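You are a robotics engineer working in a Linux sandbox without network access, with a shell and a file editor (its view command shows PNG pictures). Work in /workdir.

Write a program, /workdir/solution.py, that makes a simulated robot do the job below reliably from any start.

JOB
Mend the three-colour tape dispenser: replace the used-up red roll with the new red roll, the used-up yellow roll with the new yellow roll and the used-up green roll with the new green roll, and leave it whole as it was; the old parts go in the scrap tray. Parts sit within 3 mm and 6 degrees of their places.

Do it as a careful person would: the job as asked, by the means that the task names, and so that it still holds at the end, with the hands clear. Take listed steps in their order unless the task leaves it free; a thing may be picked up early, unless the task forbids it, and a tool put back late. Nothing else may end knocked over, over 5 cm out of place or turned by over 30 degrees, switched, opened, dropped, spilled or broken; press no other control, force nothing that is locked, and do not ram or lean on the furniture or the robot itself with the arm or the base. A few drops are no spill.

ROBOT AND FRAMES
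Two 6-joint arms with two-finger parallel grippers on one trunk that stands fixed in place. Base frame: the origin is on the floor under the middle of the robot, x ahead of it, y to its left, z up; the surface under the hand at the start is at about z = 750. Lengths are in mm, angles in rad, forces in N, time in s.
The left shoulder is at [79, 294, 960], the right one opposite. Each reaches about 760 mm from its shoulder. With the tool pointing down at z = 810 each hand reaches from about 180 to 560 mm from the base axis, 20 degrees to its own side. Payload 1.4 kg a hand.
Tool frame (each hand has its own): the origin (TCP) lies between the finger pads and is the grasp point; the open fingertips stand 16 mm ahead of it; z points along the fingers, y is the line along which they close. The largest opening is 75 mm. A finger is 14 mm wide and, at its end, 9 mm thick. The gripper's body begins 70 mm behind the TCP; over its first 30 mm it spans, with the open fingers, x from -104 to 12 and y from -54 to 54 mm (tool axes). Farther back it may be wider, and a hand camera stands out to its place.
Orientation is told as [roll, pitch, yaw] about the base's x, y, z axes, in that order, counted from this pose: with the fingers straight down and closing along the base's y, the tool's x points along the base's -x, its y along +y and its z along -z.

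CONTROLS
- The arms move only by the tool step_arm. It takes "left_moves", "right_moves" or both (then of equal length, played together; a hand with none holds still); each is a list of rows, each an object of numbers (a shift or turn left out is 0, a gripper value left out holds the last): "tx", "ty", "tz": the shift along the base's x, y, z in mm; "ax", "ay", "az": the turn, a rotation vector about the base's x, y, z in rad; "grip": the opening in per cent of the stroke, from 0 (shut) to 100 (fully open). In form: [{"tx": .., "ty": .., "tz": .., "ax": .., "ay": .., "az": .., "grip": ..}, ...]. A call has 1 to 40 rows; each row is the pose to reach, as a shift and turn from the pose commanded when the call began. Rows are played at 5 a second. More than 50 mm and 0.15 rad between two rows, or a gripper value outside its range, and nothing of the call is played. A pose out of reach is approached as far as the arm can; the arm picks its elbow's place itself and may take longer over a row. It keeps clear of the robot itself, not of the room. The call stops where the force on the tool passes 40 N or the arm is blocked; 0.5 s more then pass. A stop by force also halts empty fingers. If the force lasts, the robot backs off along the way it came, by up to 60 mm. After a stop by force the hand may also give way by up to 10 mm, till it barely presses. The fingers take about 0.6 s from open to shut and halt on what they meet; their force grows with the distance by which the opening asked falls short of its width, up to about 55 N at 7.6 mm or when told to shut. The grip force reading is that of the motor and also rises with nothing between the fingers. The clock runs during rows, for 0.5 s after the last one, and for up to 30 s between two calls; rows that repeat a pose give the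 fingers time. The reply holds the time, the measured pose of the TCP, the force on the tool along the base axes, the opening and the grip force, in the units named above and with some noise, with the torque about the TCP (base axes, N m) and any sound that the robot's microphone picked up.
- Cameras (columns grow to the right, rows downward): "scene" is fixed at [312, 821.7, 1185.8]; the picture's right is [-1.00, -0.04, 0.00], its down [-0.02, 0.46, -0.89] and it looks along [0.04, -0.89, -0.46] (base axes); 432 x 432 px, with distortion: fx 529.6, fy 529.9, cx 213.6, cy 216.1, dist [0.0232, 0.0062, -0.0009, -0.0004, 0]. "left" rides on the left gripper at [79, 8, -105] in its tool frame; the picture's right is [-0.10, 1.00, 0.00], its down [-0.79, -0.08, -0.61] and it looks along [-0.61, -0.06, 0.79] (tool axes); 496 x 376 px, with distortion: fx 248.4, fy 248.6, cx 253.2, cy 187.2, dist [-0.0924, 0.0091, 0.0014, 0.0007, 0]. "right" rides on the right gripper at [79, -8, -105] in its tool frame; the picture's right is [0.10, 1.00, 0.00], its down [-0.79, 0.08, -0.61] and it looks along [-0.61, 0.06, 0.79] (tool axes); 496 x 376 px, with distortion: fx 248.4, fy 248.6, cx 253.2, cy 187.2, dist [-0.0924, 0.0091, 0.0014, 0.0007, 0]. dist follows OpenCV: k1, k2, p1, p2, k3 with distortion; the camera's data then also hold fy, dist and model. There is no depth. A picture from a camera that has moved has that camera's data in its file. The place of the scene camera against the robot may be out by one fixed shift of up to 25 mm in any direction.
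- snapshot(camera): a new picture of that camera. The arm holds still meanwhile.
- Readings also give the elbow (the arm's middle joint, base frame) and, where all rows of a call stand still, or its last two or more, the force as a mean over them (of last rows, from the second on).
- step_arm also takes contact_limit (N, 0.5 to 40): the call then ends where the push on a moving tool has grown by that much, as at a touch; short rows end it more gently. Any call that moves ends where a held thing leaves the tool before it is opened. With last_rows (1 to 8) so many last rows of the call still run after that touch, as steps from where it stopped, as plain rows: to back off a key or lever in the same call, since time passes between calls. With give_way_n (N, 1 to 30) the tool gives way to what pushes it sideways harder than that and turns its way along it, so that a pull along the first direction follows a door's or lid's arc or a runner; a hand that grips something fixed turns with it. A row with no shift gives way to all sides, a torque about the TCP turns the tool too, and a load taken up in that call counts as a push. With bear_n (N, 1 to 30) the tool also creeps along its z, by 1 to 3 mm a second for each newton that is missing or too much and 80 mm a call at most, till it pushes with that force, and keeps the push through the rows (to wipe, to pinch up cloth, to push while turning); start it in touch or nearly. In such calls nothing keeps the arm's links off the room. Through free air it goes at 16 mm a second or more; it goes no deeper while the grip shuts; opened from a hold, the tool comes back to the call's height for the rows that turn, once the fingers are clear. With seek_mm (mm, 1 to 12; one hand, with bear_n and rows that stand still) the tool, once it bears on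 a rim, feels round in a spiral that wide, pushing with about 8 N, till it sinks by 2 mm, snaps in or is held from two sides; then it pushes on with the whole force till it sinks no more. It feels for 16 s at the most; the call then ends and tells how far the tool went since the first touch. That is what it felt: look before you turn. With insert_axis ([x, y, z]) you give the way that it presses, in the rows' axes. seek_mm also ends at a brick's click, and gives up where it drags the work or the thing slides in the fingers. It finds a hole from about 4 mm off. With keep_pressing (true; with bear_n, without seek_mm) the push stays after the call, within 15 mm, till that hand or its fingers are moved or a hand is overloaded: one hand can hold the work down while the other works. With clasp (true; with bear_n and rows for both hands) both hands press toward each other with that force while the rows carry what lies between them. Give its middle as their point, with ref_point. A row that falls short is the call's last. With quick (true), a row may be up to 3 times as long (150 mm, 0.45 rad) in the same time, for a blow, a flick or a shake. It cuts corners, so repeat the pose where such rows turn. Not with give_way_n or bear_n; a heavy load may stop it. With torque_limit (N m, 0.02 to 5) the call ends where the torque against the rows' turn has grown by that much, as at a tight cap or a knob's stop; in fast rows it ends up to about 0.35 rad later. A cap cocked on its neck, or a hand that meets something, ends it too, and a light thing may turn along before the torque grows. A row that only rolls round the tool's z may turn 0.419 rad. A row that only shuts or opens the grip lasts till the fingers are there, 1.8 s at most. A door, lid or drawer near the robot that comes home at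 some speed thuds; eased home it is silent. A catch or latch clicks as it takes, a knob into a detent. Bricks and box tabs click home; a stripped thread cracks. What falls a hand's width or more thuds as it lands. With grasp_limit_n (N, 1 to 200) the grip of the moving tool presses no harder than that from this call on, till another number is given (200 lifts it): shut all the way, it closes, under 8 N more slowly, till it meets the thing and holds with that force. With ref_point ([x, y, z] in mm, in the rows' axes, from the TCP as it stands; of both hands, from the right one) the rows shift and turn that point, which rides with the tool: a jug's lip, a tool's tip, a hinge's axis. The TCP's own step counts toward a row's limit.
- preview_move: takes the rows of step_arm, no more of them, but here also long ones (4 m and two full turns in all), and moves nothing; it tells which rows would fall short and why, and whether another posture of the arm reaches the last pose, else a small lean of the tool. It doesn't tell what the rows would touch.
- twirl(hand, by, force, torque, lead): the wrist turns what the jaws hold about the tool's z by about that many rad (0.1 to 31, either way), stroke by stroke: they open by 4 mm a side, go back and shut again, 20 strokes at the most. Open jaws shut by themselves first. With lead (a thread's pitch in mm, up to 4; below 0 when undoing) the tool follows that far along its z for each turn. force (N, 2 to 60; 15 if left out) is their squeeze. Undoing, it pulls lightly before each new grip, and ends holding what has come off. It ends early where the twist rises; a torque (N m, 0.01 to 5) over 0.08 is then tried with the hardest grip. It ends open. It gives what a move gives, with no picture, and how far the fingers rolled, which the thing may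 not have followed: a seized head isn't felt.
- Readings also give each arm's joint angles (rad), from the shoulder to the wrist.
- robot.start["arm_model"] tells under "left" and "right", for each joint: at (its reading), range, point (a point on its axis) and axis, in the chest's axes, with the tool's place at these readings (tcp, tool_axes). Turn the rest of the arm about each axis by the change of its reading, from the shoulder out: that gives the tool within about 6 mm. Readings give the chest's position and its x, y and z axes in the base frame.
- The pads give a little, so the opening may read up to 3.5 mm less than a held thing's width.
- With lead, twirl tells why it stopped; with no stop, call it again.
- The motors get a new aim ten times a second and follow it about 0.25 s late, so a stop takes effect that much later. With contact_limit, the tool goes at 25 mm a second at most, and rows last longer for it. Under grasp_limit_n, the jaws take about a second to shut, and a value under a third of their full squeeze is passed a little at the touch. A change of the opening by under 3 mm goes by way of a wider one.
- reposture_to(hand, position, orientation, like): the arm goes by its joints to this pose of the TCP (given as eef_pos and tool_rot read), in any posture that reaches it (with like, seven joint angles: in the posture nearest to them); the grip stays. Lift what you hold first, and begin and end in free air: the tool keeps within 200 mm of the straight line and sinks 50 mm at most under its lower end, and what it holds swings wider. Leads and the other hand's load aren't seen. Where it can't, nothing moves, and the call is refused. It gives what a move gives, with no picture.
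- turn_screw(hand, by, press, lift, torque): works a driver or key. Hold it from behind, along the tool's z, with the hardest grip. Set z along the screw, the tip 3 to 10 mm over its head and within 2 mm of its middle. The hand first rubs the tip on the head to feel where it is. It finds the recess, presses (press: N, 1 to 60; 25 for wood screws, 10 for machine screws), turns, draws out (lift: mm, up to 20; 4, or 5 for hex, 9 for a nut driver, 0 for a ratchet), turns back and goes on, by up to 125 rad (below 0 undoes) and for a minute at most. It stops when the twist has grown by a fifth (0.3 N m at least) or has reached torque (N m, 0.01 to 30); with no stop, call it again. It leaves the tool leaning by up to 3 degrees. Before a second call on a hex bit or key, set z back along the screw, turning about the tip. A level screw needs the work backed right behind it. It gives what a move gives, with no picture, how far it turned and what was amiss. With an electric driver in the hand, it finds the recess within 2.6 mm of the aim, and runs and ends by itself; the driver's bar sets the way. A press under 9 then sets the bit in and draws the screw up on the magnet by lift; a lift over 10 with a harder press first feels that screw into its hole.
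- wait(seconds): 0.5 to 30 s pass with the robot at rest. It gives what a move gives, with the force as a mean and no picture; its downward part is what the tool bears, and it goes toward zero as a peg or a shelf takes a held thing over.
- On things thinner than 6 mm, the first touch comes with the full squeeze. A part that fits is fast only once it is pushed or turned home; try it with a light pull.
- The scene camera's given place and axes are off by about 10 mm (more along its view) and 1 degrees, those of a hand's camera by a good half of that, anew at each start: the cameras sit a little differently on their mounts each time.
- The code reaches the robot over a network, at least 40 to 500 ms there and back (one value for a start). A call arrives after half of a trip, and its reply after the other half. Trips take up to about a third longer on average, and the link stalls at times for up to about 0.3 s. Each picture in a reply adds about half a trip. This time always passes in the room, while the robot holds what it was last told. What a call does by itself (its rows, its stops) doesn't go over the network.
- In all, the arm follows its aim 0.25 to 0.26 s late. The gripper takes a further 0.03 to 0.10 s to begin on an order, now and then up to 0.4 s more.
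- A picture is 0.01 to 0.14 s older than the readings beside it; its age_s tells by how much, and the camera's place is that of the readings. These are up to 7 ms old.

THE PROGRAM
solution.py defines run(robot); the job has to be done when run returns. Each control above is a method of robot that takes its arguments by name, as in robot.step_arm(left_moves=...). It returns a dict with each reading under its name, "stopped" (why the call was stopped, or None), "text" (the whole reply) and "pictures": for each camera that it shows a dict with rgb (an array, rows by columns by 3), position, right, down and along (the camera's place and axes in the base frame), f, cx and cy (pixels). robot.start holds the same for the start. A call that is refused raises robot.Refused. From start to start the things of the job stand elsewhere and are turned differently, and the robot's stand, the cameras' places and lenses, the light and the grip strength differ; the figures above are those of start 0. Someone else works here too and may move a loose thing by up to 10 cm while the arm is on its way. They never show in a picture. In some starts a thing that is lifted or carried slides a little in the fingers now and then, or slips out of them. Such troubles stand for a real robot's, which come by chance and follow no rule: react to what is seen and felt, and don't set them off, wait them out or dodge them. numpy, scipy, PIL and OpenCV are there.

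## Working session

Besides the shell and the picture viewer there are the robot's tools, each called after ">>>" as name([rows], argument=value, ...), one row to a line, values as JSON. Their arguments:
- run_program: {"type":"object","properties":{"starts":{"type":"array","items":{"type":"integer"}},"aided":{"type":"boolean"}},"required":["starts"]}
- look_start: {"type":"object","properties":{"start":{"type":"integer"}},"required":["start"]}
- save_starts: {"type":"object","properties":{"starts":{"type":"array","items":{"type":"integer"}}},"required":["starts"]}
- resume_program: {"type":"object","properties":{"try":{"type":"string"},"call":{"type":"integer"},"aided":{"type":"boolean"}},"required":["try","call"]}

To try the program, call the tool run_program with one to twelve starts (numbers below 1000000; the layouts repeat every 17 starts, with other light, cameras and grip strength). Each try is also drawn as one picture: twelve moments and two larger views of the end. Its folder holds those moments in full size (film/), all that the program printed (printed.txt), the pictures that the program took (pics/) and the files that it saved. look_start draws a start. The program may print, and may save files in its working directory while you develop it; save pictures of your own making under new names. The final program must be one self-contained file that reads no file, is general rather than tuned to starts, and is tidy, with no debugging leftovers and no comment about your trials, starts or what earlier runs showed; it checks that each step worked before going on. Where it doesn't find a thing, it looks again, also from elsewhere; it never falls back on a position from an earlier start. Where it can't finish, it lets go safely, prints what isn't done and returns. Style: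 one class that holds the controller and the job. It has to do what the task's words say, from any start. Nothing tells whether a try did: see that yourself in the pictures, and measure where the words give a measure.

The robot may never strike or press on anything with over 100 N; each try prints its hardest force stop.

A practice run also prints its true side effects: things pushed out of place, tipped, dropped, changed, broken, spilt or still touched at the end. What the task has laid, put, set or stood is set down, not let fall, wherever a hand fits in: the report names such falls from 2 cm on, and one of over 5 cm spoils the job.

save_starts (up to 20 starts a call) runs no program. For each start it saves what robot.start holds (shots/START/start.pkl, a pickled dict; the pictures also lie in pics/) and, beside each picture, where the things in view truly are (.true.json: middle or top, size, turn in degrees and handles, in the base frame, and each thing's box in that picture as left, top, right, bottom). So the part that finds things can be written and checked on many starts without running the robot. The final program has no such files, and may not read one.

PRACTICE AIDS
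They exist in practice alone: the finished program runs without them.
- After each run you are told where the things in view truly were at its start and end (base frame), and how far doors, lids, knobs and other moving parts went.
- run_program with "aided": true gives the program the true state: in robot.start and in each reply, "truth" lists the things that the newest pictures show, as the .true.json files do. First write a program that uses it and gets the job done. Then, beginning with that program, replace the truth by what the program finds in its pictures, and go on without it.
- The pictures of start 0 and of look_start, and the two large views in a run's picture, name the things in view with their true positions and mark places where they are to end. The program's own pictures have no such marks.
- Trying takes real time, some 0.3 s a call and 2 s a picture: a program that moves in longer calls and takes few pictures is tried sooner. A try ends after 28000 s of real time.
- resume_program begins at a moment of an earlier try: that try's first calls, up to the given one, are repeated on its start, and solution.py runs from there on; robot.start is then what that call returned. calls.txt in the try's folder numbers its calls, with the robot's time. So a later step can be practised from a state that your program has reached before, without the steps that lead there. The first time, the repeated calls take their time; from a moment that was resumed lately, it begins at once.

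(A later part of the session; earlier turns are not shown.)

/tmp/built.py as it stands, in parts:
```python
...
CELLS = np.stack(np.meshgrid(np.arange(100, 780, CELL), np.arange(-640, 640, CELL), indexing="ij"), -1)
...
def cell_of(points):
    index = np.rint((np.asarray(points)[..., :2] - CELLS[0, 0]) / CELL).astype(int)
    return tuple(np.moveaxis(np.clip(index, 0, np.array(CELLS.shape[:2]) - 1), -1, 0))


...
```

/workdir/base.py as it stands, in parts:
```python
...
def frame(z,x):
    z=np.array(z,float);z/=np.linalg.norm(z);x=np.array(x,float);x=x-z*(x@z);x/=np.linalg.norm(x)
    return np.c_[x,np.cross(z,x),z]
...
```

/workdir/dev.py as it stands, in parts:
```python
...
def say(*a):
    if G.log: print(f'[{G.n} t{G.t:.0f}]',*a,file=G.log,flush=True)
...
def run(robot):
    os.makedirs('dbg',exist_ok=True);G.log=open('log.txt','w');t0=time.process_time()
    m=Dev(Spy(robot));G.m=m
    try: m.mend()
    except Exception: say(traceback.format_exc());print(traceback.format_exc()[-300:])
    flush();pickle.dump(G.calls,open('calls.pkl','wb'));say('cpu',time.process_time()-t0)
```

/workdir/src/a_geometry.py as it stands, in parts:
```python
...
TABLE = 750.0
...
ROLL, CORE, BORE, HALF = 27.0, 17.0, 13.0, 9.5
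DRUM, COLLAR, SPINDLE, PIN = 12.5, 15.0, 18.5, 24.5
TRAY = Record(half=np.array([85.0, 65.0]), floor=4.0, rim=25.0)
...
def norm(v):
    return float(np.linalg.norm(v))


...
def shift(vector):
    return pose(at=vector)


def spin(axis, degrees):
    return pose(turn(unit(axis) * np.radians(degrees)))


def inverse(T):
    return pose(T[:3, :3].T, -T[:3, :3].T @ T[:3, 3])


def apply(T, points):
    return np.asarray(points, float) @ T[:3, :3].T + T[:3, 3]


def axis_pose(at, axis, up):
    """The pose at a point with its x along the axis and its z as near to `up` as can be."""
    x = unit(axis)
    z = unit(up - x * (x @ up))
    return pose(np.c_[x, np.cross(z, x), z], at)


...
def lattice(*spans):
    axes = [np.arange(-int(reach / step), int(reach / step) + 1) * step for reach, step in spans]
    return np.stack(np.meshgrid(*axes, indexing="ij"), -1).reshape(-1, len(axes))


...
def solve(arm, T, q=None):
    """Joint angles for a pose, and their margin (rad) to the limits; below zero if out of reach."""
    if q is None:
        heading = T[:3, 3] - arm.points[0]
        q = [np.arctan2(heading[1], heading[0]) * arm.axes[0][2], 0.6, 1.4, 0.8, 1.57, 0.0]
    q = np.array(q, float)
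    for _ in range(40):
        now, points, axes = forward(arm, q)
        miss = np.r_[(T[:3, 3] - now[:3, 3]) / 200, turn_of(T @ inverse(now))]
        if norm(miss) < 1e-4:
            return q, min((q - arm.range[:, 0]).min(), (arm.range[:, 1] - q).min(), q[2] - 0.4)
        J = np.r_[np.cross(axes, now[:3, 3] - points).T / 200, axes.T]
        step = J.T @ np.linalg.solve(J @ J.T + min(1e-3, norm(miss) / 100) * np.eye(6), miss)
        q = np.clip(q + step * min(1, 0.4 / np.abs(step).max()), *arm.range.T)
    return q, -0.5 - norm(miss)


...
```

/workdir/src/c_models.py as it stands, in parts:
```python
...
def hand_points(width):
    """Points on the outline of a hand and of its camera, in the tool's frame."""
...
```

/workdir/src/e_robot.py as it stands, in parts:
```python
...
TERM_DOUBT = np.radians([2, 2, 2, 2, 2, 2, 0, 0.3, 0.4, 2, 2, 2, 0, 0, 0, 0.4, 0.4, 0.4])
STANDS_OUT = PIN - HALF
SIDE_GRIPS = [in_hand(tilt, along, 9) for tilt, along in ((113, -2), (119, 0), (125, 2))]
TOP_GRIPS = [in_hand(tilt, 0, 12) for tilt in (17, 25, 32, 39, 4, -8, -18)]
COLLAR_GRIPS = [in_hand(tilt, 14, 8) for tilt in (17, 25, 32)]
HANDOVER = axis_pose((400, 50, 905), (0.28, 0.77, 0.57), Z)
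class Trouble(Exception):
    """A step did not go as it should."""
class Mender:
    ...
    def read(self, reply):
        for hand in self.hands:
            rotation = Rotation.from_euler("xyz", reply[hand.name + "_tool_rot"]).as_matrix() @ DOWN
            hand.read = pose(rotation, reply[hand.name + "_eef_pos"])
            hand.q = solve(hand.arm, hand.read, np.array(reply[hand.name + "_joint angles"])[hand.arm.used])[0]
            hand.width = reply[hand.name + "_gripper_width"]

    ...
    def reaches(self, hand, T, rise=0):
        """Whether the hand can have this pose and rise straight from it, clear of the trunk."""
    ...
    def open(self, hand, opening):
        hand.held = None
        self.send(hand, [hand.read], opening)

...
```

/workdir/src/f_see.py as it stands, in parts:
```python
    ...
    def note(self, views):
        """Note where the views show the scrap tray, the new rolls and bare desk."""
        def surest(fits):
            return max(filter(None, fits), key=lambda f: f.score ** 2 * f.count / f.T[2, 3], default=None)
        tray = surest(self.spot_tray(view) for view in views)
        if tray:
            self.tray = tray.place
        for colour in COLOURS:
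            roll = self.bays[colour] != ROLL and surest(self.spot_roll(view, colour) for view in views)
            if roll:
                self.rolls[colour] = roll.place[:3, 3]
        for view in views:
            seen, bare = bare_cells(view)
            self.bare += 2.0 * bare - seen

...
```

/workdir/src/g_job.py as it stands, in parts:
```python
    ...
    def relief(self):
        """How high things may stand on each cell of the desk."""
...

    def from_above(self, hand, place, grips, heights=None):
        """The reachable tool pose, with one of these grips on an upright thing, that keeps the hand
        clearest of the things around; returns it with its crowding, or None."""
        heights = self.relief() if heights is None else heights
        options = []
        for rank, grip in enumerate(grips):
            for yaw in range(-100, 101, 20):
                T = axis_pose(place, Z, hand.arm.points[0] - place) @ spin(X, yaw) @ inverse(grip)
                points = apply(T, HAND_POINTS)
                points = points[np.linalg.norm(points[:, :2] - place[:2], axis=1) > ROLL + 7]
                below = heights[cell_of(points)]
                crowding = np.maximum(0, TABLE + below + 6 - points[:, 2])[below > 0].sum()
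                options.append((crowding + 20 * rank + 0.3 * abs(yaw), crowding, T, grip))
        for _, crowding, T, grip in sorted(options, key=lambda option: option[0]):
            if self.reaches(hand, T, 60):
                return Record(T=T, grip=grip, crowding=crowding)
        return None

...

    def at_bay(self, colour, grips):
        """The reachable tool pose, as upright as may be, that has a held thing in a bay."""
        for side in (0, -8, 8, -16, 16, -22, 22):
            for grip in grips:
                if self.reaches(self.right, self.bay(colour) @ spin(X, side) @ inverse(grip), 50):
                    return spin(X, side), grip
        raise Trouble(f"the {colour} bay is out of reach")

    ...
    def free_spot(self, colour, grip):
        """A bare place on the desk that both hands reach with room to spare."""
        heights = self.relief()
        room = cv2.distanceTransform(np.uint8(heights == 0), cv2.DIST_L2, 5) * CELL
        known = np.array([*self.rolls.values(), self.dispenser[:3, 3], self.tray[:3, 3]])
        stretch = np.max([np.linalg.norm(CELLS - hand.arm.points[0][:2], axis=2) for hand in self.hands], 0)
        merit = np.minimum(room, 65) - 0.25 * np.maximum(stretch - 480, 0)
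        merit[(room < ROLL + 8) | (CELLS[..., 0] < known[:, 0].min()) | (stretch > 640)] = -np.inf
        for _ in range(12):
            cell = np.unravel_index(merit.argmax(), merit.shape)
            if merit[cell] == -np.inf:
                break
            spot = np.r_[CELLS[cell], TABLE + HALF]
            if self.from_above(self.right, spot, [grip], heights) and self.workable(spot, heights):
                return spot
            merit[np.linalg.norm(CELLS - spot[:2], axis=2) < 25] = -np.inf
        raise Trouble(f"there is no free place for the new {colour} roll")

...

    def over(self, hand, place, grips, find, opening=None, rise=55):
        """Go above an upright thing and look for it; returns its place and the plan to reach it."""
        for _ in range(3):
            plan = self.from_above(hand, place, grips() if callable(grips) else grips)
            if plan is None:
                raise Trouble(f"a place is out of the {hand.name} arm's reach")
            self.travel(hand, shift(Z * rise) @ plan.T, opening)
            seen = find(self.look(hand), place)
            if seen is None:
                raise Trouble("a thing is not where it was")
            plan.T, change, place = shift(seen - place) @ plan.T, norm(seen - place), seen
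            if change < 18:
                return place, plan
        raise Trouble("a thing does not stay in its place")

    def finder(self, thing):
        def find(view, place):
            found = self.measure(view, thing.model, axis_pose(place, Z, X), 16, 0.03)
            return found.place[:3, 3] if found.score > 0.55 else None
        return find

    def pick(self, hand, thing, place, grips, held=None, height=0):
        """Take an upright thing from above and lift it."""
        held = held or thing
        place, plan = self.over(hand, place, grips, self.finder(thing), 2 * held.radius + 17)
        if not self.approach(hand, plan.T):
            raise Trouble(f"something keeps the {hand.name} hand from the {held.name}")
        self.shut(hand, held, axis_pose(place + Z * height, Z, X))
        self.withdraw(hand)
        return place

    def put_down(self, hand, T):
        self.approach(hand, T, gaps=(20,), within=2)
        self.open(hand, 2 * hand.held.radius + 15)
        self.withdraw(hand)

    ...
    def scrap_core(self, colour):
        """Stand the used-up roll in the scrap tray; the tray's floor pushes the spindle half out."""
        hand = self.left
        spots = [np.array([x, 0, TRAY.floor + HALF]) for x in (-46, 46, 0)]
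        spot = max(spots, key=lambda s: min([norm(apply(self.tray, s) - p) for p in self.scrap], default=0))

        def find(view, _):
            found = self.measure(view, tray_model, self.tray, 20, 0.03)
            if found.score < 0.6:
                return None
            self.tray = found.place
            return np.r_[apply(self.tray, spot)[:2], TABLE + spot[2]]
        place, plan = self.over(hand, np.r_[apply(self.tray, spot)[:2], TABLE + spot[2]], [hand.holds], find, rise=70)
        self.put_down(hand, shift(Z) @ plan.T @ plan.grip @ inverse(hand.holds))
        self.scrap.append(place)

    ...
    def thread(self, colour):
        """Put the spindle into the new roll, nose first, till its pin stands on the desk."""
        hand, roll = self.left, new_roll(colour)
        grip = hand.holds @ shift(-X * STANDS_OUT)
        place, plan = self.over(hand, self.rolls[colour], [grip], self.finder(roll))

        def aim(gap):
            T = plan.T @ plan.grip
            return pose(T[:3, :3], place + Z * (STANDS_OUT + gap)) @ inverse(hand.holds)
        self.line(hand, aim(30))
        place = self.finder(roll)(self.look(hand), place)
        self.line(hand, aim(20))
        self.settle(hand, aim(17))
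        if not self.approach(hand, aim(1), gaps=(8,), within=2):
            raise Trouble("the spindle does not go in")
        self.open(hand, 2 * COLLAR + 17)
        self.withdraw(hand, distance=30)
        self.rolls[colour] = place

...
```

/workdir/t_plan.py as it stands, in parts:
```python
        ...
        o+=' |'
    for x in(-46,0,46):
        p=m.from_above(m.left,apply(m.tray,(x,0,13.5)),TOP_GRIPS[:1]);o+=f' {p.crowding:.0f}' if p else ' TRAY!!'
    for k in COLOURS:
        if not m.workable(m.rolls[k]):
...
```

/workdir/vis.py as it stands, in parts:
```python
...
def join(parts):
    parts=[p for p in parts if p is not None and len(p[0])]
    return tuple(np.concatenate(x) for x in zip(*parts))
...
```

View /workdir/v/n.png

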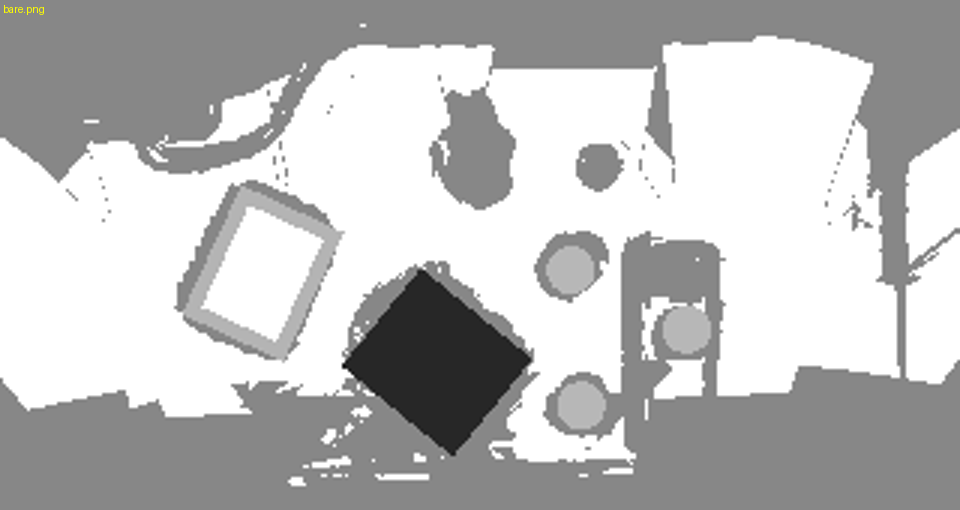

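```bash
cd /workdir; cat > sub.py <<'E'
def sub(f,a,b):
    f='/workdir/src/'+f if '/' not in f else f
    s=open(f).read();assert s.count(a)>=1,(f,a);open(f,'w').write(s.replace(a,b))
def between(f,a,b,new):
    f='/workdir/src/'+f if '/' not in f else f
    s=open(f).read();i=s.index(a);j=s.index(b,i);open(f,'w').write(s[:i]+new+s[j:])
E
python3 - <<'E'
from sub import *
sub('f_see.py',"self.bare += 2.0 * bare - seen","self.bare += 4.0 * bare - seen")
sub('a_geometry.py',"""    q = np.array(q, float)
    for _ in range(40):""","""    q, before = np.array(q, float), np.inf
    for k in range(40):""")
sub('a_geometry.py',"""        J = np.r_[np.cross(axes, now[:3, 3] - points).T / 200, axes.T]
""","""        if k > 6 and norm(miss) > 0.98 * before:
            break
        before = norm(miss)
        J = np.r_[np.cross(axes, now[:3, 3] - points).T / 200, axes.T]
""")
between('g_job.py',"    def from_above(","    def at_bay(",'''    def from_above(self, hand, place, grips, radius=ROLL, heights=None):
        """The reachable tool pose, with one of these grips on an upright round thing, that keeps the
        hand clearest of the things around it; None if there is none."""
        heights = self.relief() if heights is None else heights
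        heights = heights * (np.linalg.norm(CELLS - place[:2], axis=2) > radius + 8)
        outline, options = hand_points(2 * radius + SPARE), []
        for rank, grip in enumerate(grips):
            for yaw in range(-120, 121, 20):
                T = axis_pose(place, Z, hand.arm.points[0] - place) @ spin(X, yaw) @ inverse(grip)
                points = apply(T, outline)
                below = heights[cell_of(points)]
                crowding = np.maximum(0, TABLE + below + 5 - points[:, 2])[below > 0].sum()
                cost = crowding + 20 * rank + 0.3 * abs(yaw)
                options.append(Record(T=T, grip=grip, crowding=crowding, cost=cost))
        options.sort(key=lambda option: option.cost)
        return next((option for option in options if self.reaches(hand, option.T, 60)), None)

    def workable(self, place, heights=None):
        """Whether the left hand can put a spindle into a roll at this place, and take the roll."""
        plans = (self.from_above(self.left, place + Z * lift, TOP_GRIPS[:3], ROLL, heights)
                 for lift in (0, 2 * STANDS_OUT))
        return all(plan and plan.crowding < CROWDED for plan in plans)

    def scrap_spot(self):
        """A free place in the scrap tray, in the tray's frame."""
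        heights, options = self.relief(), []
        for x, y in sorted(lattice((50, 25), (24, 24)).tolist(), key=lambda p: abs(p[1]) / 2 - abs(p[0])):
            place = np.r_[apply(self.tray, (x, y, 0))[:2], TABLE + TRAY.floor + HALF]
            if all(norm((place - other)[:2]) > 46 for other in self.scrap):
                plan = self.from_above(self.left, place, [self.left.holds], CORE, heights)
                if plan:
                    options.append((plan.crowding, x, y))
                    if plan.crowding < 20:
                        break
        if not options:
            raise Trouble("no free place in the scrap tray is in reach")
        return np.array([*min(options)[1:], 0])

''')
between('g_job.py',"        known = np.array(","        stretch","""        corners = [apply(self.dispenser, lattice((89, 89), (77, 77), (0, 1)) + (0, 23, 0)),
                   apply(self.tray, lattice((75, 75), (55, 55), (0, 1)))]
        edge = min([c[:, 0].min() for c in corners] + [place[0] - ROLL for place in self.rolls.values()])
""")
sub('g_job.py',"(CELLS[..., 0] < known[:, 0].min())","(CELLS[..., 0] < max(edge + ROLL, 240))")
sub('g_job.py',"self.from_above(self.right, spot, [grip], heights)","self.from_above(self.right, spot, [grip], ROLL, heights)")
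sub('g_job.py',"def over(self, hand, place, grips, find, opening=None, rise=55):","def over(self, hand, place, grips, radius, find, rise=55):")
sub('g_job.py',"grips() if callable(grips) else grips)","grips, radius)")
sub('g_job.py',"@ plan.T, opening)","@ plan.T, None if hand.held else 2 * radius + SPARE)")
sub('g_job.py',"self.over(hand, place, grips, self.finder(thing), 2 * held.radius + 17)","self.over(hand, place, grips, thing.radius, self.finder(thing))")
sub('g_job.py',"2 * hand.held.radius + 15","2 * hand.held.radius + SPARE")
sub('g_job.py',"[grip], self.finder(roll))","[grip], ROLL, self.finder(roll))")
between('g_job.py',"        spots = [np.array","        def find(view, _)","""        spot, height = self.scrap_spot(), TABLE + TRAY.floor + HALF

""")
sub('g_job.py',"TABLE + spot[2]]\n","height]\n")
sub('g_job.py',"TABLE + spot[2]], [hand.holds], find, rise=70)","height], [hand.holds], CORE, find, 60)")
sub('e_robot.py',"STANDS_OUT = PIN - HALF\n","STANDS_OUT = PIN - HALF\nSPARE = 16\nCROWDED = 250\n")
sub('/workdir/dev.py',"except Exception: say(traceback.format_exc());print(traceback.format_exc()[-300:])","except Trouble as e: say('END',e)\n    except Exception: say(traceback.format_exc()[-900:])")
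sub('/workdir/t_plan.py',"""    for x in(-46,0,46):
        p=m.from_above(m.left,apply(m.tray,(x,0,13.5)),TOP_GRIPS[:1]);o+=f' {p.crowding:.0f}' if p else ' TRAY!!'
""","""    m.left.holds=TOP_GRIPS[0]
    for k in range(3):
        p=apply(m.tray,m.scrap_spot())+Z*13.5;ps=[m.from_above(m.left,p,[shift(g[:3,0]*-15)@g],CORE) for g in COLLAR_GRIPS];m.scrap.append(p);o+=' '+'/'.join(f'{p.crowding:.0f}' if p else '--' for p in ps)
""")
E
cat > solution.py <<'E'
import sys; sys.path.insert(0,'/workdir')
from dev import run
E
(time python3 t_plan.py) > /tmp/plan.txt 2>&1 &
```

```text
(no output)
```

>>> run_program(starts=[12], aided=true)

```text
start 12: the program ran to its end; ended at 123 s after 50 calls; force stops 0; side effects: tp core0 is still touched; picture: runs/012_start12/film.png
truly, at the start (base frame, mm): three-colour tape dispenser middle [297.0, 49.0, 778.0], turned -130.0 degrees; ribbed spindle middle [349.0, 76.0, 795.0], turned -135.0 degrees; ribbed spindle middle [314.0, 35.0, 795.0], turned -135.0 degrees; ribbed spindle middle [279.0, -7.0, 795.0], turned -135.0 degrees; red roll middle [232.0, -138.0, 759.0], turned -164.0 degrees; yellow roll middle [416.0, -126.0, 759.0], turned -4.0 degrees; green roll middle [324.0, -271.0, 763.0], turned -122.0 degrees; used-up red roll middle [349.0, 76.0, 795.0], turned 50.0 degrees; used-up yellow roll middle [314.0, 35.0, 795.0], turned 50.0 degrees; used-up green roll middle [279.0, -7.0, 795.0], turned 50.0 degrees; scrap top [415.0, 280.0, 754.0], turned -116.0 degrees; supply tray middle [307.0, -263.0, 756.0], turned -91.0 degrees; scrap tray middle [415.0, 280.0, 762.0], turned -116.0 degrees; clear tape roll middle [551.0, -172.0, 756.0], turned -90.0 degrees; empty tape core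 middle [572.0, -17.0, 787.0], turned 100.0 degrees; tape spindle middle [572.0, -13.0, 787.0], turned 90.0 degrees
truly, at the end (base frame, mm): three-colour tape dispenser middle [297.0, 49.0, 778.0], turned -130.0 degrees; ribbed spindle middle [401.0, 48.0, 915.0], turned 68.0 degrees; ribbed spindle middle [314.0, 35.0, 795.0], turned -134.0 degrees; ribbed spindle middle [279.0, -7.0, 795.0], turned -134.0 degrees; red roll middle [440.0, -22.0, 759.0], turned 131.0 degrees; yellow roll middle [416.0, -126.0, 759.0], turned -4.0 degrees; green roll middle [324.0, -271.0, 763.0], turned -122.0 degrees; used-up red roll middle [401.0, 48.0, 915.0], turned 68.0 degrees; used-up yellow roll middle [314.0, 35.0, 795.0], turned 50.0 degrees; used-up green roll middle [279.0, -7.0, 795.0], turned 50.0 degrees; scrap top [415.0, 280.0, 754.0], turned -116.0 degrees; tape spindle middle [572.0, -13.0, 787.0], turned 90.0 degrees; empty tape core middle [572.0, -17.0, 787.0], turned 100.0 degrees; tape dispenser middle [562.0, -13.0, 776.0], turned -90.0 degrees; scrap tray middle [415.0, 280.0, 762.0], turned -116.0 degrees; clear tape roll middle [551.0, -172.0, 756.0], turned -90.0 degrees
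truly, parts that move: front right aerial turns from 0 (shut) to -75 (open) degrees: -16.2 at the start, -16.2 to -16.2 on the way, -16.2 at the end; right aerial turns from 0 (shut) to -75 (open) degrees: -5.1 at the start, -5.1 to -5.1 on the way, -5.1 at the end; tape end slides from 0 (shut) to 90 (open) mm: 0 at the start, 0 to 0 on the way, 0 at the end
```

```bash
cd /workdir; grep -v "learn\|cam " runs/012_start12/log.txt | cut -c1-200 | head -70; cut -c1-150 /tmp/plan.txt | sed 's/  */ /g'
```

```text
[0 t0] == survey
[1 t4]   settle left 0 calls err [-2.9 -0.8 -1.2] 0.3deg True
[2 t8]   settle right 0 calls err [ 0.6 -0.1  1. ] 0.2deg True
[5 t14]   settle right 0 calls err [-0.3 -0.8 -0.1] 0.5deg True
[7 t17]   settle right 0 calls err [-0.2  2.3 -1.1] 0.6deg True
[10 t24]   settle right 0 calls err [-0.3 -1.6  1.4] 0.3deg True
[12 t28]   settle right 0 calls err [ 2.5  0.7 -2.5] 0.6deg True
[14 t36]   settle left 0 calls err [3.9 0.5 0.9] 0.0deg True
[17 t42]   settle left 0 calls err [-1.6  3.3  0.2] 0.6deg True
[19 t47]   settle left 0 calls err [ 2.6 -2.7  1.3] 0.7deg True
[21 t51]   settle left 0 calls err [-2.8 -0.7 -1.2] 0.6deg True
[23 t54]   settle left 0 calls err [ 1.8 -1.1  1.4] 0.6deg True
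[24 t54] dispenser [313.6  41.  793.6] ax[63 78  0] [314.  35. 795.] tray [413.  288.6 750.4] ax[-91  42   0] [415. 280. 762.]
[24 t54] red [ 237.8 -136.6  759.4] [ 232. -138.  759.]
[24 t54] yellow [ 417.9 -123.7  748.8] [ 416. -126.  759.]
[24 t54] green [ 327.4 -273.7  758.1] [ 324. -271.  763.]
[24 t54] == stage red
[24 t54] == pick right new red roll
[25 t84]   settle right 0 calls err [-1.2 -0.1  1.9] 0.5deg True
[26 t84]   measure v26 0.93/143 [ 234.6 -133.3  757.8] ax[  0  -1 100] off [-3.1  3.3 -1.6] 0.5deg
[30 t90]   settle right 1 calls err [-0.5 -0.4 -0.6] 0.3deg True
[31 t92]   shut right on new red roll w 52.8 f 14.2
[33 t98]   settle right 0 calls err [0.8 0.1 2.8] 0.5deg True
[34 t98]   held new red roll 0.97/120 [-3.5 -0.1 13.3] ax[-62   0 -78] was [-1.5  0.  11.8] ax[-63   0 -78] w 52.8
[34 t98] == put_down right
[36 t102]   settle right 0 calls err [-1.2 -1.1  0.1] 0.2deg True
[38 t105] == take_out red
[39 t107]   settle right 0 calls err [-0.1  3.4  7.1] 0.9deg True
[40 t107]   measure v40 0.84/62 [347.5  80.9 793.7] ax[63 77 -1] off [0.3 0.2 0.1] 0.3deg
[43 t111]   settle right 0 calls err [-0.5 -0.9  0.1] 0.1deg True
[44 t113]   shut right on used-up red roll w 33.4 f 11.9
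[46 t115]   held used-up red roll 0.82/32 [-4.6 -0.   9.2] ax[-92   0  40] was [-2.9 -0.   8.6] ax[-92   0  39] w 33.4
[46 t115] == hand_over right
[47 t118]   settle right 0 calls err [2.5 2.9 6.6] 0.9deg True
[48 t118]   held used-up red roll 0.75/30 [-3.4 -0.1  8. ] ax[-91   0  41] was [-4.6 -0.   9.2] ax[-92   0  40] w 33.4
[49 t123]   settle left 0 calls err [-0.7  4.   0.1] 0.6deg True
[50 t123]   measure v50 0.33/8 [400.2  45.6 910.7] ax[28 77 57] off [ 0.6 -5.3 -0.1] 0.1deg
[50 t123] TROUBLE in hand_over the left hand does not see the used-up red roll
[50 t123] END the left hand does not see the used-up red roll
[50 t123] cpu 39.024409243
 0 bay 0/0 l3:0 r1:0 | bay 0/0 l3:0 r0:0 | bay 0/0 l0:0 r0:0 | 0/0/0 0/0/0 0/0/0 [ 268 -132] [ 268 -132]
 1 bay 0/0 l-- r0:0 | bay 0/0 l-- r0:0 | bay 0/0 l-- r0:0 | 0/0/0 0/0/0 0/0/0 [264 60] [264 60] [264 60]
 2 bay -8/0 l1:0 r0:0 | bay -8/0 l0:0 r0:0 | bay -8/0 l3:0 r0:0 | 0/0/0 0/0/0 0/0/0 [260 -68]
 3 bay 0/0 l0:0 r0:0 | bay 0/0 l0:0 r3:0 | bay 0/0 l-- r0:0 | 0/0/0 0/0/0 0/0/0 [ 260 -136]
 4 bay 0/1 l3:219 r0:0 | bay 0/0 l0:0 r0:0 | bay 0/0 l-- r0:0 | 0/0/0 0/0/0 0/0/0 [308 -72] [308 -72]
 5 bay 0/1 l2:0 r0:0 | bay 0/0 l-- r0:0 | bay 0/0 l0:0 r0:0 | 0/0/0 0/0/0 0/0/0 [284 -56] [284 -56]
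 6 bay 0/0 l-- r4:0 | bay 0/0 l2:24 r0:0 | bay 0/0 l3:703 r0:0 | 0/0/0 0/0/0 0/0/0 [460 0] [460 0]
 7 bay 0/2 l1:9 r0:0 | bay 0/0 l0:0 r0:0 | bay 0/0 l0:0 r0:0 | 0/0/0 0/0/0 0/0/0
 8 bay 0/0 l2:285 r0:0 | bay 0/0 l0:0 r0:0 | bay 0/0 l-- r0:0 | 0/0/0 0/0/0 0/0/0 [516 0] [516 0]
 9 bay -8/2 l-- r0:0 | bay 0/2 l0:0 r0:0 | bay 0/0 l-- r2:0 | 0/0/0 0/0/0 0/0/0 [496 -72] [496 -72]
Traceback (most recent call last):
 File "/workdir/t_plan.py", line 21, in <module>
 p=apply(m.tray,m.scrap_spot())+Z*13.5;ps=[m.from_above(m.left,p,[shift(g[:3,0]*-15)@g],CORE) for g in COLLAR_GRIPS];m.scrap.append(p);o+=' '+'/'.j
 ~~~~~~~~~~~~^^
 File "/tmp/built.py", line 1015, in scrap_spot
 raise Trouble("no free place in the scrap tray is in reach")
dev.Trouble: no free place in the scrap tray is in reach

real	0m51.458s
user	0m50.865s
sys	0m0.634s
```

```bash
cd /workdir && ls && wc -l src/*.py dev.py && cat src/a_geometry.py src/b_vision.py
```

```text
__pycache__
base.py
dev.py
fit0.py
fit1.pkl
fit1.py
fit2.pkl
fit2.py
fit3.py
fit4.pkl
fit4.py
fit5.pkl
fit5.py
lg.py
mock.py
mont.py
pics
reach.py
runs
shots
show_truth.py
solution.py
src
start0
sub.py
t_body.py
t_find.py
t_geo.py
t_lag.py
t_plan.py
v
vis.py
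x_body.py
zoom.py
  184 src/a_geometry.py
  141 src/b_vision.py
  181 src/c_models.py
  119 src/d_find.py
  179 src/e_robot.py
  158 src/f_see.py
  264 src/g_job.py
  100 dev.py
 1326 total
"""Change the three rolls of a three-colour tape dispenser with two arms."""
from types import SimpleNamespace as Record

import cv2
import numpy as np
from scipy.optimize import least_squares
from scipy.spatial import ConvexHull
from scipy.spatial.transform import Rotation

# Lengths are in mm. Poses are 4 x 4 matrices. Rolls, cores and spindles have their axis along
# their own x, which points from the spindle's nose to its collar. The dispenser's frame has its
# origin in the middle spindle, x along the spindles, y toward the cutters and z up.
COLOURS = ("red", "yellow", "green")
BAY = {"red": 54.0, "yellow": 0.0, "green": -54.0}
TABLE = 750.0
AXLE_HEIGHT = 45.0
ROLL, CORE, BORE, HALF = 27.0, 17.0, 13.0, 9.5
DRUM, COLLAR, SPINDLE, PIN = 12.5, 15.0, 18.5, 24.5
TRAY = Record(half=np.array([85.0, 65.0]), floor=4.0, rim=25.0)
STROKE = 75.0
X, Y, Z = np.eye(3)
SIDE = {"left": 1, "right": -1}


# ---------------------------------------------------------------------------------- geometry

def unit(v):
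    v = np.asarray(v, float)
    return v / np.maximum(np.linalg.norm(v, axis=-1, keepdims=True), 1e-9)


def norm(v):
    return float(np.linalg.norm(v))


def turn(vector):
    return cv2.Rodrigues(np.asarray(vector, float))[0]


def turn_of(matrix):
    return Rotation.from_matrix(matrix[:3, :3]).as_rotvec()


def pose(rotation=np.eye(3), at=(0, 0, 0)):
    T = np.eye(4)
    T[:3, :3], T[:3, 3] = rotation, at
    return T


def shift(vector):
    return pose(at=vector)


def spin(axis, degrees):
    return pose(turn(unit(axis) * np.radians(degrees)))


def inverse(T):
    return pose(T[:3, :3].T, -T[:3, :3].T @ T[:3, 3])


def apply(T, points):
    return np.asarray(points, float) @ T[:3, :3].T + T[:3, 3]


def axis_pose(at, axis, up):
    """The pose at a point with its x along the axis and its z as near to `up` as can be."""
    x = unit(axis)
    z = unit(up - x * (x @ up))
    return pose(np.c_[x, np.cross(z, x), z], at)


def blend(A, B, share):
    rotation = turn(turn_of(B @ inverse(A)) * share) @ A[:3, :3]
    return pose(rotation, A[:3, 3] + (B[:3, 3] - A[:3, 3]) * share)


def apart(A, B):
    """The distance and the angle (rad) between two poses."""
    return norm(A[:3, 3] - B[:3, 3]), norm(turn_of(A @ inverse(B)))


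def angle(a, b):
    return float(np.degrees(np.arccos(np.clip(unit(a) @ unit(b), -1, 1))))


def lattice(*spans):
    axes = [np.arange(-int(reach / step), int(reach / step) + 1) * step for reach, step in spans]
    return np.stack(np.meshgrid(*axes, indexing="ij"), -1).reshape(-1, len(axes))


def solid(corners, grow=0.0):
    """A convex body as rows of planes (n, d), with n.p + d < 0 inside."""
    planes = np.unique(ConvexHull(np.asarray(corners, float)).equations.round(5), axis=0)
    return planes - [0, 0, 0, grow]


def box(low, high):
    return np.r_[np.c_[np.eye(3), -np.asarray(high, float)], np.c_[-np.eye(3), low]]


def cylinder(radius, start, end, grow=0.0, sides=20):
    t = np.arange(sides) * 2 * np.pi / sides
    mantle = np.c_[np.zeros(sides), np.cos(t), np.sin(t), np.full(sides, -radius)]
    return np.r_[mantle, [[-1, 0, 0, start], [1, 0, 0, -end]]] - [0, 0, 0, grow]


def moved(T, solids):
    back = inverse(T)
    return [planes @ back for planes in solids]


def clearance(points, solids):
    """About the least distance between the points and the solids; below zero inside."""
    return min([(points @ s[:, :3].T + s[:, 3]).max(1).min() for s in solids], default=999.0)


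def hidden(points, solids):
    """Which points cannot be seen from the origin for the solids."""
    result = np.zeros(len(points), bool)
    for planes in solids:
        slope = points @ planes[:, :3].T
        slope = np.where(np.abs(slope) < 1e-9, 1e-9, slope)
        t = -planes[:, 3] / slope
        result |= np.where(slope < 0, t, 0).max(1) < np.minimum(np.where(slope > 0, t, 1).min(1), 1)
    return result


# -------------------------------------------------------------------------------- kinematics

def make_arm(model, chest):
    used = [i for i, axis in enumerate(model["axis"]) if norm(axis) > 0.5]
    u, _, vt = np.linalg.svd(np.array(model["tool_axes"]).T)
    return Record(used=used, zero=np.array(model["at"])[used], range=np.array(model["range"])[used],
                  points=apply(chest, model["point"])[used],
                  axes=unit(np.array(model["axis"])[used] @ chest[:3, :3].T),
                  tool=chest @ pose(u @ vt, model["tcp"]))


def forward(arm, q):
    """The tool's pose, and a point and the direction of each joint's axis."""
    R, t, points, axes = np.eye(3), np.zeros(3), [], []
    for point, axis, change in zip(arm.points, arm.axes, q - arm.zero):
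        points.append(R @ point + t)
        axes.append(R @ axis)
        R = R @ turn(axis * change)
        t = points[-1] - R @ point
    return pose(R, t) @ arm.tool, np.array(points), np.array(axes)


def solve(arm, T, q=None):
    """Joint angles for a pose, and their margin (rad) to the limits; below zero if out of reach."""
    if q is None:
        heading = T[:3, 3] - arm.points[0]
        q = [np.arctan2(heading[1], heading[0]) * arm.axes[0][2], 0.6, 1.4, 0.8, 1.57, 0.0]
    q, before = np.array(q, float), np.inf
    for k in range(40):
        now, points, axes = forward(arm, q)
        miss = np.r_[(T[:3, 3] - now[:3, 3]) / 200, turn_of(T @ inverse(now))]
        if norm(miss) < 1e-4:
            return q, min((q - arm.range[:, 0]).min(), (arm.range[:, 1] - q).min(), q[2] - 0.4)
        if k > 6 and norm(miss) > 0.98 * before:
            break
        before = norm(miss)
        J = np.r_[np.cross(axes, now[:3, 3] - points).T / 200, axes.T]
        step = J.T @ np.linalg.solve(J @ J.T + min(1e-3, norm(miss) / 100) * np.eye(6), miss)
        q = np.clip(q + step * min(1, 0.4 / np.abs(step).max()), *arm.range.T)
    return q, -0.5 - norm(miss)


def joint_loads(arm, q):
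    """A rough guess of the torque (N m) that the arm's weight puts on each joint."""
    T, points, axes = forward(arm, q)
    masses = [(1, points[1:3].mean(0), 1.2), (2, points[2:4].mean(0), 1.0),
              (3, points[3:5].mean(0), 0.45), (5, apply(T, (-40, 0, -120)), 1.0)]
    return np.array([sum(axes[j] @ np.cross(at - points[j], -Z * 9.81e-3 * mass)
                         for link, at, mass in masses if link >= j) for j in range(6)])


def joint_errors(terms, loads):
    """True less read joint angles: an offset, a sag under load and the play taken up by it."""
    offset, sag, play = np.reshape(terms, (3, 6))
    return offset + sag * loads + play * np.tanh(loads / 0.1)


# ------------------------------------------------------------------- fitting edges in pictures
# A model maps the eye's place (in the model's frame) to its edges and its solids. Edges are four
# arrays: points, directions, the way to the edge's inner side, and the change of colour that is
# expected on going there (zero for any).

LIGHT, DARK, ANY = np.ones(3) / 3, -np.ones(3) / 3, np.zeros(3)
HUE = {"red": np.array([0.8, -0.6, -0.2]), "yellow": np.array([0.4, 0.3, -0.7]),
       "green": np.array([-0.7, 0.8, -0.1])}


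def make_view(picture):
    u, _, vt = np.linalg.svd(np.c_[picture["right"], picture["down"], picture["along"]])
    image = np.asarray(picture["rgb"], np.float32)
    sample = image[:int(0.45 * len(image))].reshape(-1, 3)
    return Record(image=image * (120 / max(np.percentile(sample.mean(1), 70), 40)),
                  camera=pose(u @ vt, picture["position"]), solids=[], slopes={},
                  focal=np.array([picture["f"], picture.get("fy", picture["f"])]),
                  centre=np.array([picture["cx"], picture["cy"]]),
                  dist=np.array(picture.get("dist", np.zeros(5)), float))


def project(view, points):
    depth = np.maximum(points[..., 2], 1.0)
    x, y = points[..., 0] / depth, points[..., 1] / depth
    k1, k2, p1, p2, k3 = view.dist
    r = np.minimum(x * x + y * y, 3.0)
    bent = [x * k + 2 * p1 * x * y + p2 * (r + 2 * x * x), y * k + p1 * (r + 2 * y * y) + 2 * p2 * x * y]
    return np.stack(bent, -1) * view.focal + view.centre


def on_level(view, pixels, height):
    """Where the rays of the pixels meet a level plane, in the base frame."""
    K = np.array([[view.focal[0], 0, view.centre[0]], [0, view.focal[1], view.centre[1]], [0, 0, 1]])
    flat = cv2.undistortPoints(np.asarray(pixels, float).reshape(-1, 1, 2), K, view.dist)[:, 0]
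    rays = np.c_[flat, np.ones(len(flat))] @ view.camera[:3, :3].T
    eye = view.camera[:3, 3]
    return eye + rays * ((height - eye[2]) / np.minimum(rays[:, 2:], -1e-3))


def in_sight(view, points, solids=(), border=4):
    """The pixels of points given in the camera's frame, and which of them can be seen."""
    pixels = project(view, points)
    size = np.array(view.image.shape[1::-1])
    seen = (points[:, 2] > 20) & (pixels > border).all(1) & (pixels < size - 1 - border).all(1)
    seen[seen] = ~hidden(points[seen], list(solids) + view.solids)
    return pixels, seen


def visible_edges(view, model, T):
    (points, along, inward, change), solids = model(inverse(T)[:3, 3])
    pixels, seen = in_sight(view, apply(T, points), moved(T, solids))
    points, along, inward, change, pixels = (a[seen] for a in (points, along, inward, change, pixels))
    normals = unit(project(view, apply(T, points + 0.1 * along)) - pixels)[:, ::-1] * [-1, 1]
    inside = project(view, apply(T, points + 0.1 * inward)) - pixels
    return points, pixels, normals * np.where((inside * normals).sum(1) < 0, -1, 1)[:, None], change


def edge_strength(step, change):
    return np.where(np.abs(change).sum(-1) > 0, (step * change).sum(-1), np.abs(step).mean(-1))


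def search_edges(view, pixels, normals, change, reach):
    """The offsets and strengths of the four best edges along each normal."""
    offsets = np.arange(-reach - 1.5, reach + 1.51, 0.5)
    profile = 0
    for aside in (-1, 0, 1):
        at = (pixels + aside * normals[:, ::-1] * [-1, 1])[:, None] + normals[:, None] * offsets[:, None]
        profile += cv2.remap(view.image, at.astype(np.float32), None, cv2.INTER_LINEAR,
                             borderMode=cv2.BORDER_REPLICATE) / 3
    step = (profile[:, 4:] + profile[:, 3:-1] - profile[:, 1:-3] - profile[:, :-4]) / 2
    strength = edge_strength(step, change[:, None])
    a, b, c = strength[:, :-2], strength[:, 1:-1], strength[:, 2:]
    peaks = np.where((b > a) & (b >= c) & (b > 3), b, 0)
    places = offsets[3:-3] + np.clip(0.25 * (a - c) / np.minimum(a - 2 * b + c, -1e-6), -0.5, 0.5)
    best = np.argsort(-peaks, 1)[:, :4]
    return np.take_along_axis(places, best, 1), np.take_along_axis(peaks, best, 1)


def track(view, model, start, slack, play, reaches=(5, 3, 2), prior=None):
    """Refine a pose (camera frame) that is known to about `slack` mm and `play` rad."""
    T, prior = start, start if prior is None else prior
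    stiffness = np.diag(1 / np.repeat([slack, play], 3) ** 2)
    for reach in reaches:
        points, pixels, normals, change = visible_edges(view, model, T)
        if len(points) < 12:
            return Record(T=T, score=0.0, count=0)
        offsets, strength = search_edges(view, pixels, normals, change, reach)
        aims, rows = (pixels * normals).sum(1)[:, None] + offsets, np.arange(len(points))
        for k in range(6):
            sigma = max(0.5, 0.5 * reach * 0.75 ** k)
            placed = apply(T, points)
            pixels = project(view, placed)
            misses = aims - (pixels * normals).sum(1)[:, None]
            weights = np.minimum(strength / 25, 1) / (1 + (misses / sigma) ** 2) ** 2
            pick = weights.argmax(1)
            miss, weight = misses[rows, pick], weights[rows, pick] / (2 * sigma) ** 2
            G = np.stack([((project(view, placed + e / 20) - pixels) * normals).sum(1) * 20
                          for e in np.eye(3)], 1)
            J = np.c_[G, np.cross(placed - T[:3, 3], G)]
            H = J.T @ (J * weight[:, None]) + stiffness
            pull = np.r_[prior[:3, 3] - T[:3, 3], turn_of(prior @ inverse(T))]
            step = np.linalg.solve(H, J.T @ (weight * miss) + stiffness @ pull)
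            T = pose(turn(step[3:]) @ T[:3, :3], T[:3, 3] + step[:3])
    good = (np.abs(miss) < 1) & (strength[rows, pick] > 5)
    return Record(T=T, score=good.mean(), count=good.sum(), spread=np.linalg.inv(H),
                  pixels=pixels, good=good)


def sweep(view, model, T, shifts, blur, keep):
    """The shifted poses at which the model's edges lie best on the picture's."""
    points, _, normals, change = visible_edges(view, model, T)
    if len(points) < 12:
        return []
    if blur not in view.slopes:
        soft = cv2.GaussianBlur(view.image, (0, 0), blur) * blur / 3.2
        view.slopes[blur] = np.stack([cv2.Sobel(soft, -1, 1, 0), cv2.Sobel(soft, -1, 0, 1)], 2)
    few = np.unique(np.linspace(0, len(points) - 1, 100).astype(int))
    pixels = np.rint(project(view, apply(T, points[few]) + shifts[:, None])).astype(int)
    pixels = np.clip(pixels, 0, np.array(view.image.shape[1::-1]) - 1)
    step = (view.slopes[blur][pixels[..., 1], pixels[..., 0]] * normals[few][:, :, None]).sum(2)
    scores = np.clip(edge_strength(step, change[few]) / 20, -0.3, 1).mean(1)
    found = []
    for _ in range(keep):
        best = scores.argmax()
        found.append(shift(shifts[best]) @ T)
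        scores[np.abs(pixels - pixels[best]).max((1, 2)) < 3 * blur] = -1
    return found


def fit(view, model, guess, slack, play, keep=3):
    """Find a model within `slack` mm of a guessed pose in the camera's frame."""
    size = max(norm(guess[:3, 3]), 50) / view.focal[0]
    step = max(1.5 * size, slack / 12)
    ray = axis_pose((0, 0, 0), guess[:3, 3], Y)
    shifts = apply(ray, lattice((slack, max(4 * step, slack / 3)), (slack, step), (slack, step)))
    starts = [guess] + sweep(view, model, guess, shifts, 1.5 if step < 2 * size else 2.5, keep)
    fits = [track(view, model, T, slack, play, prior=guess) for T in starts]
    return max(fits, key=lambda f: f.count * f.score)
```

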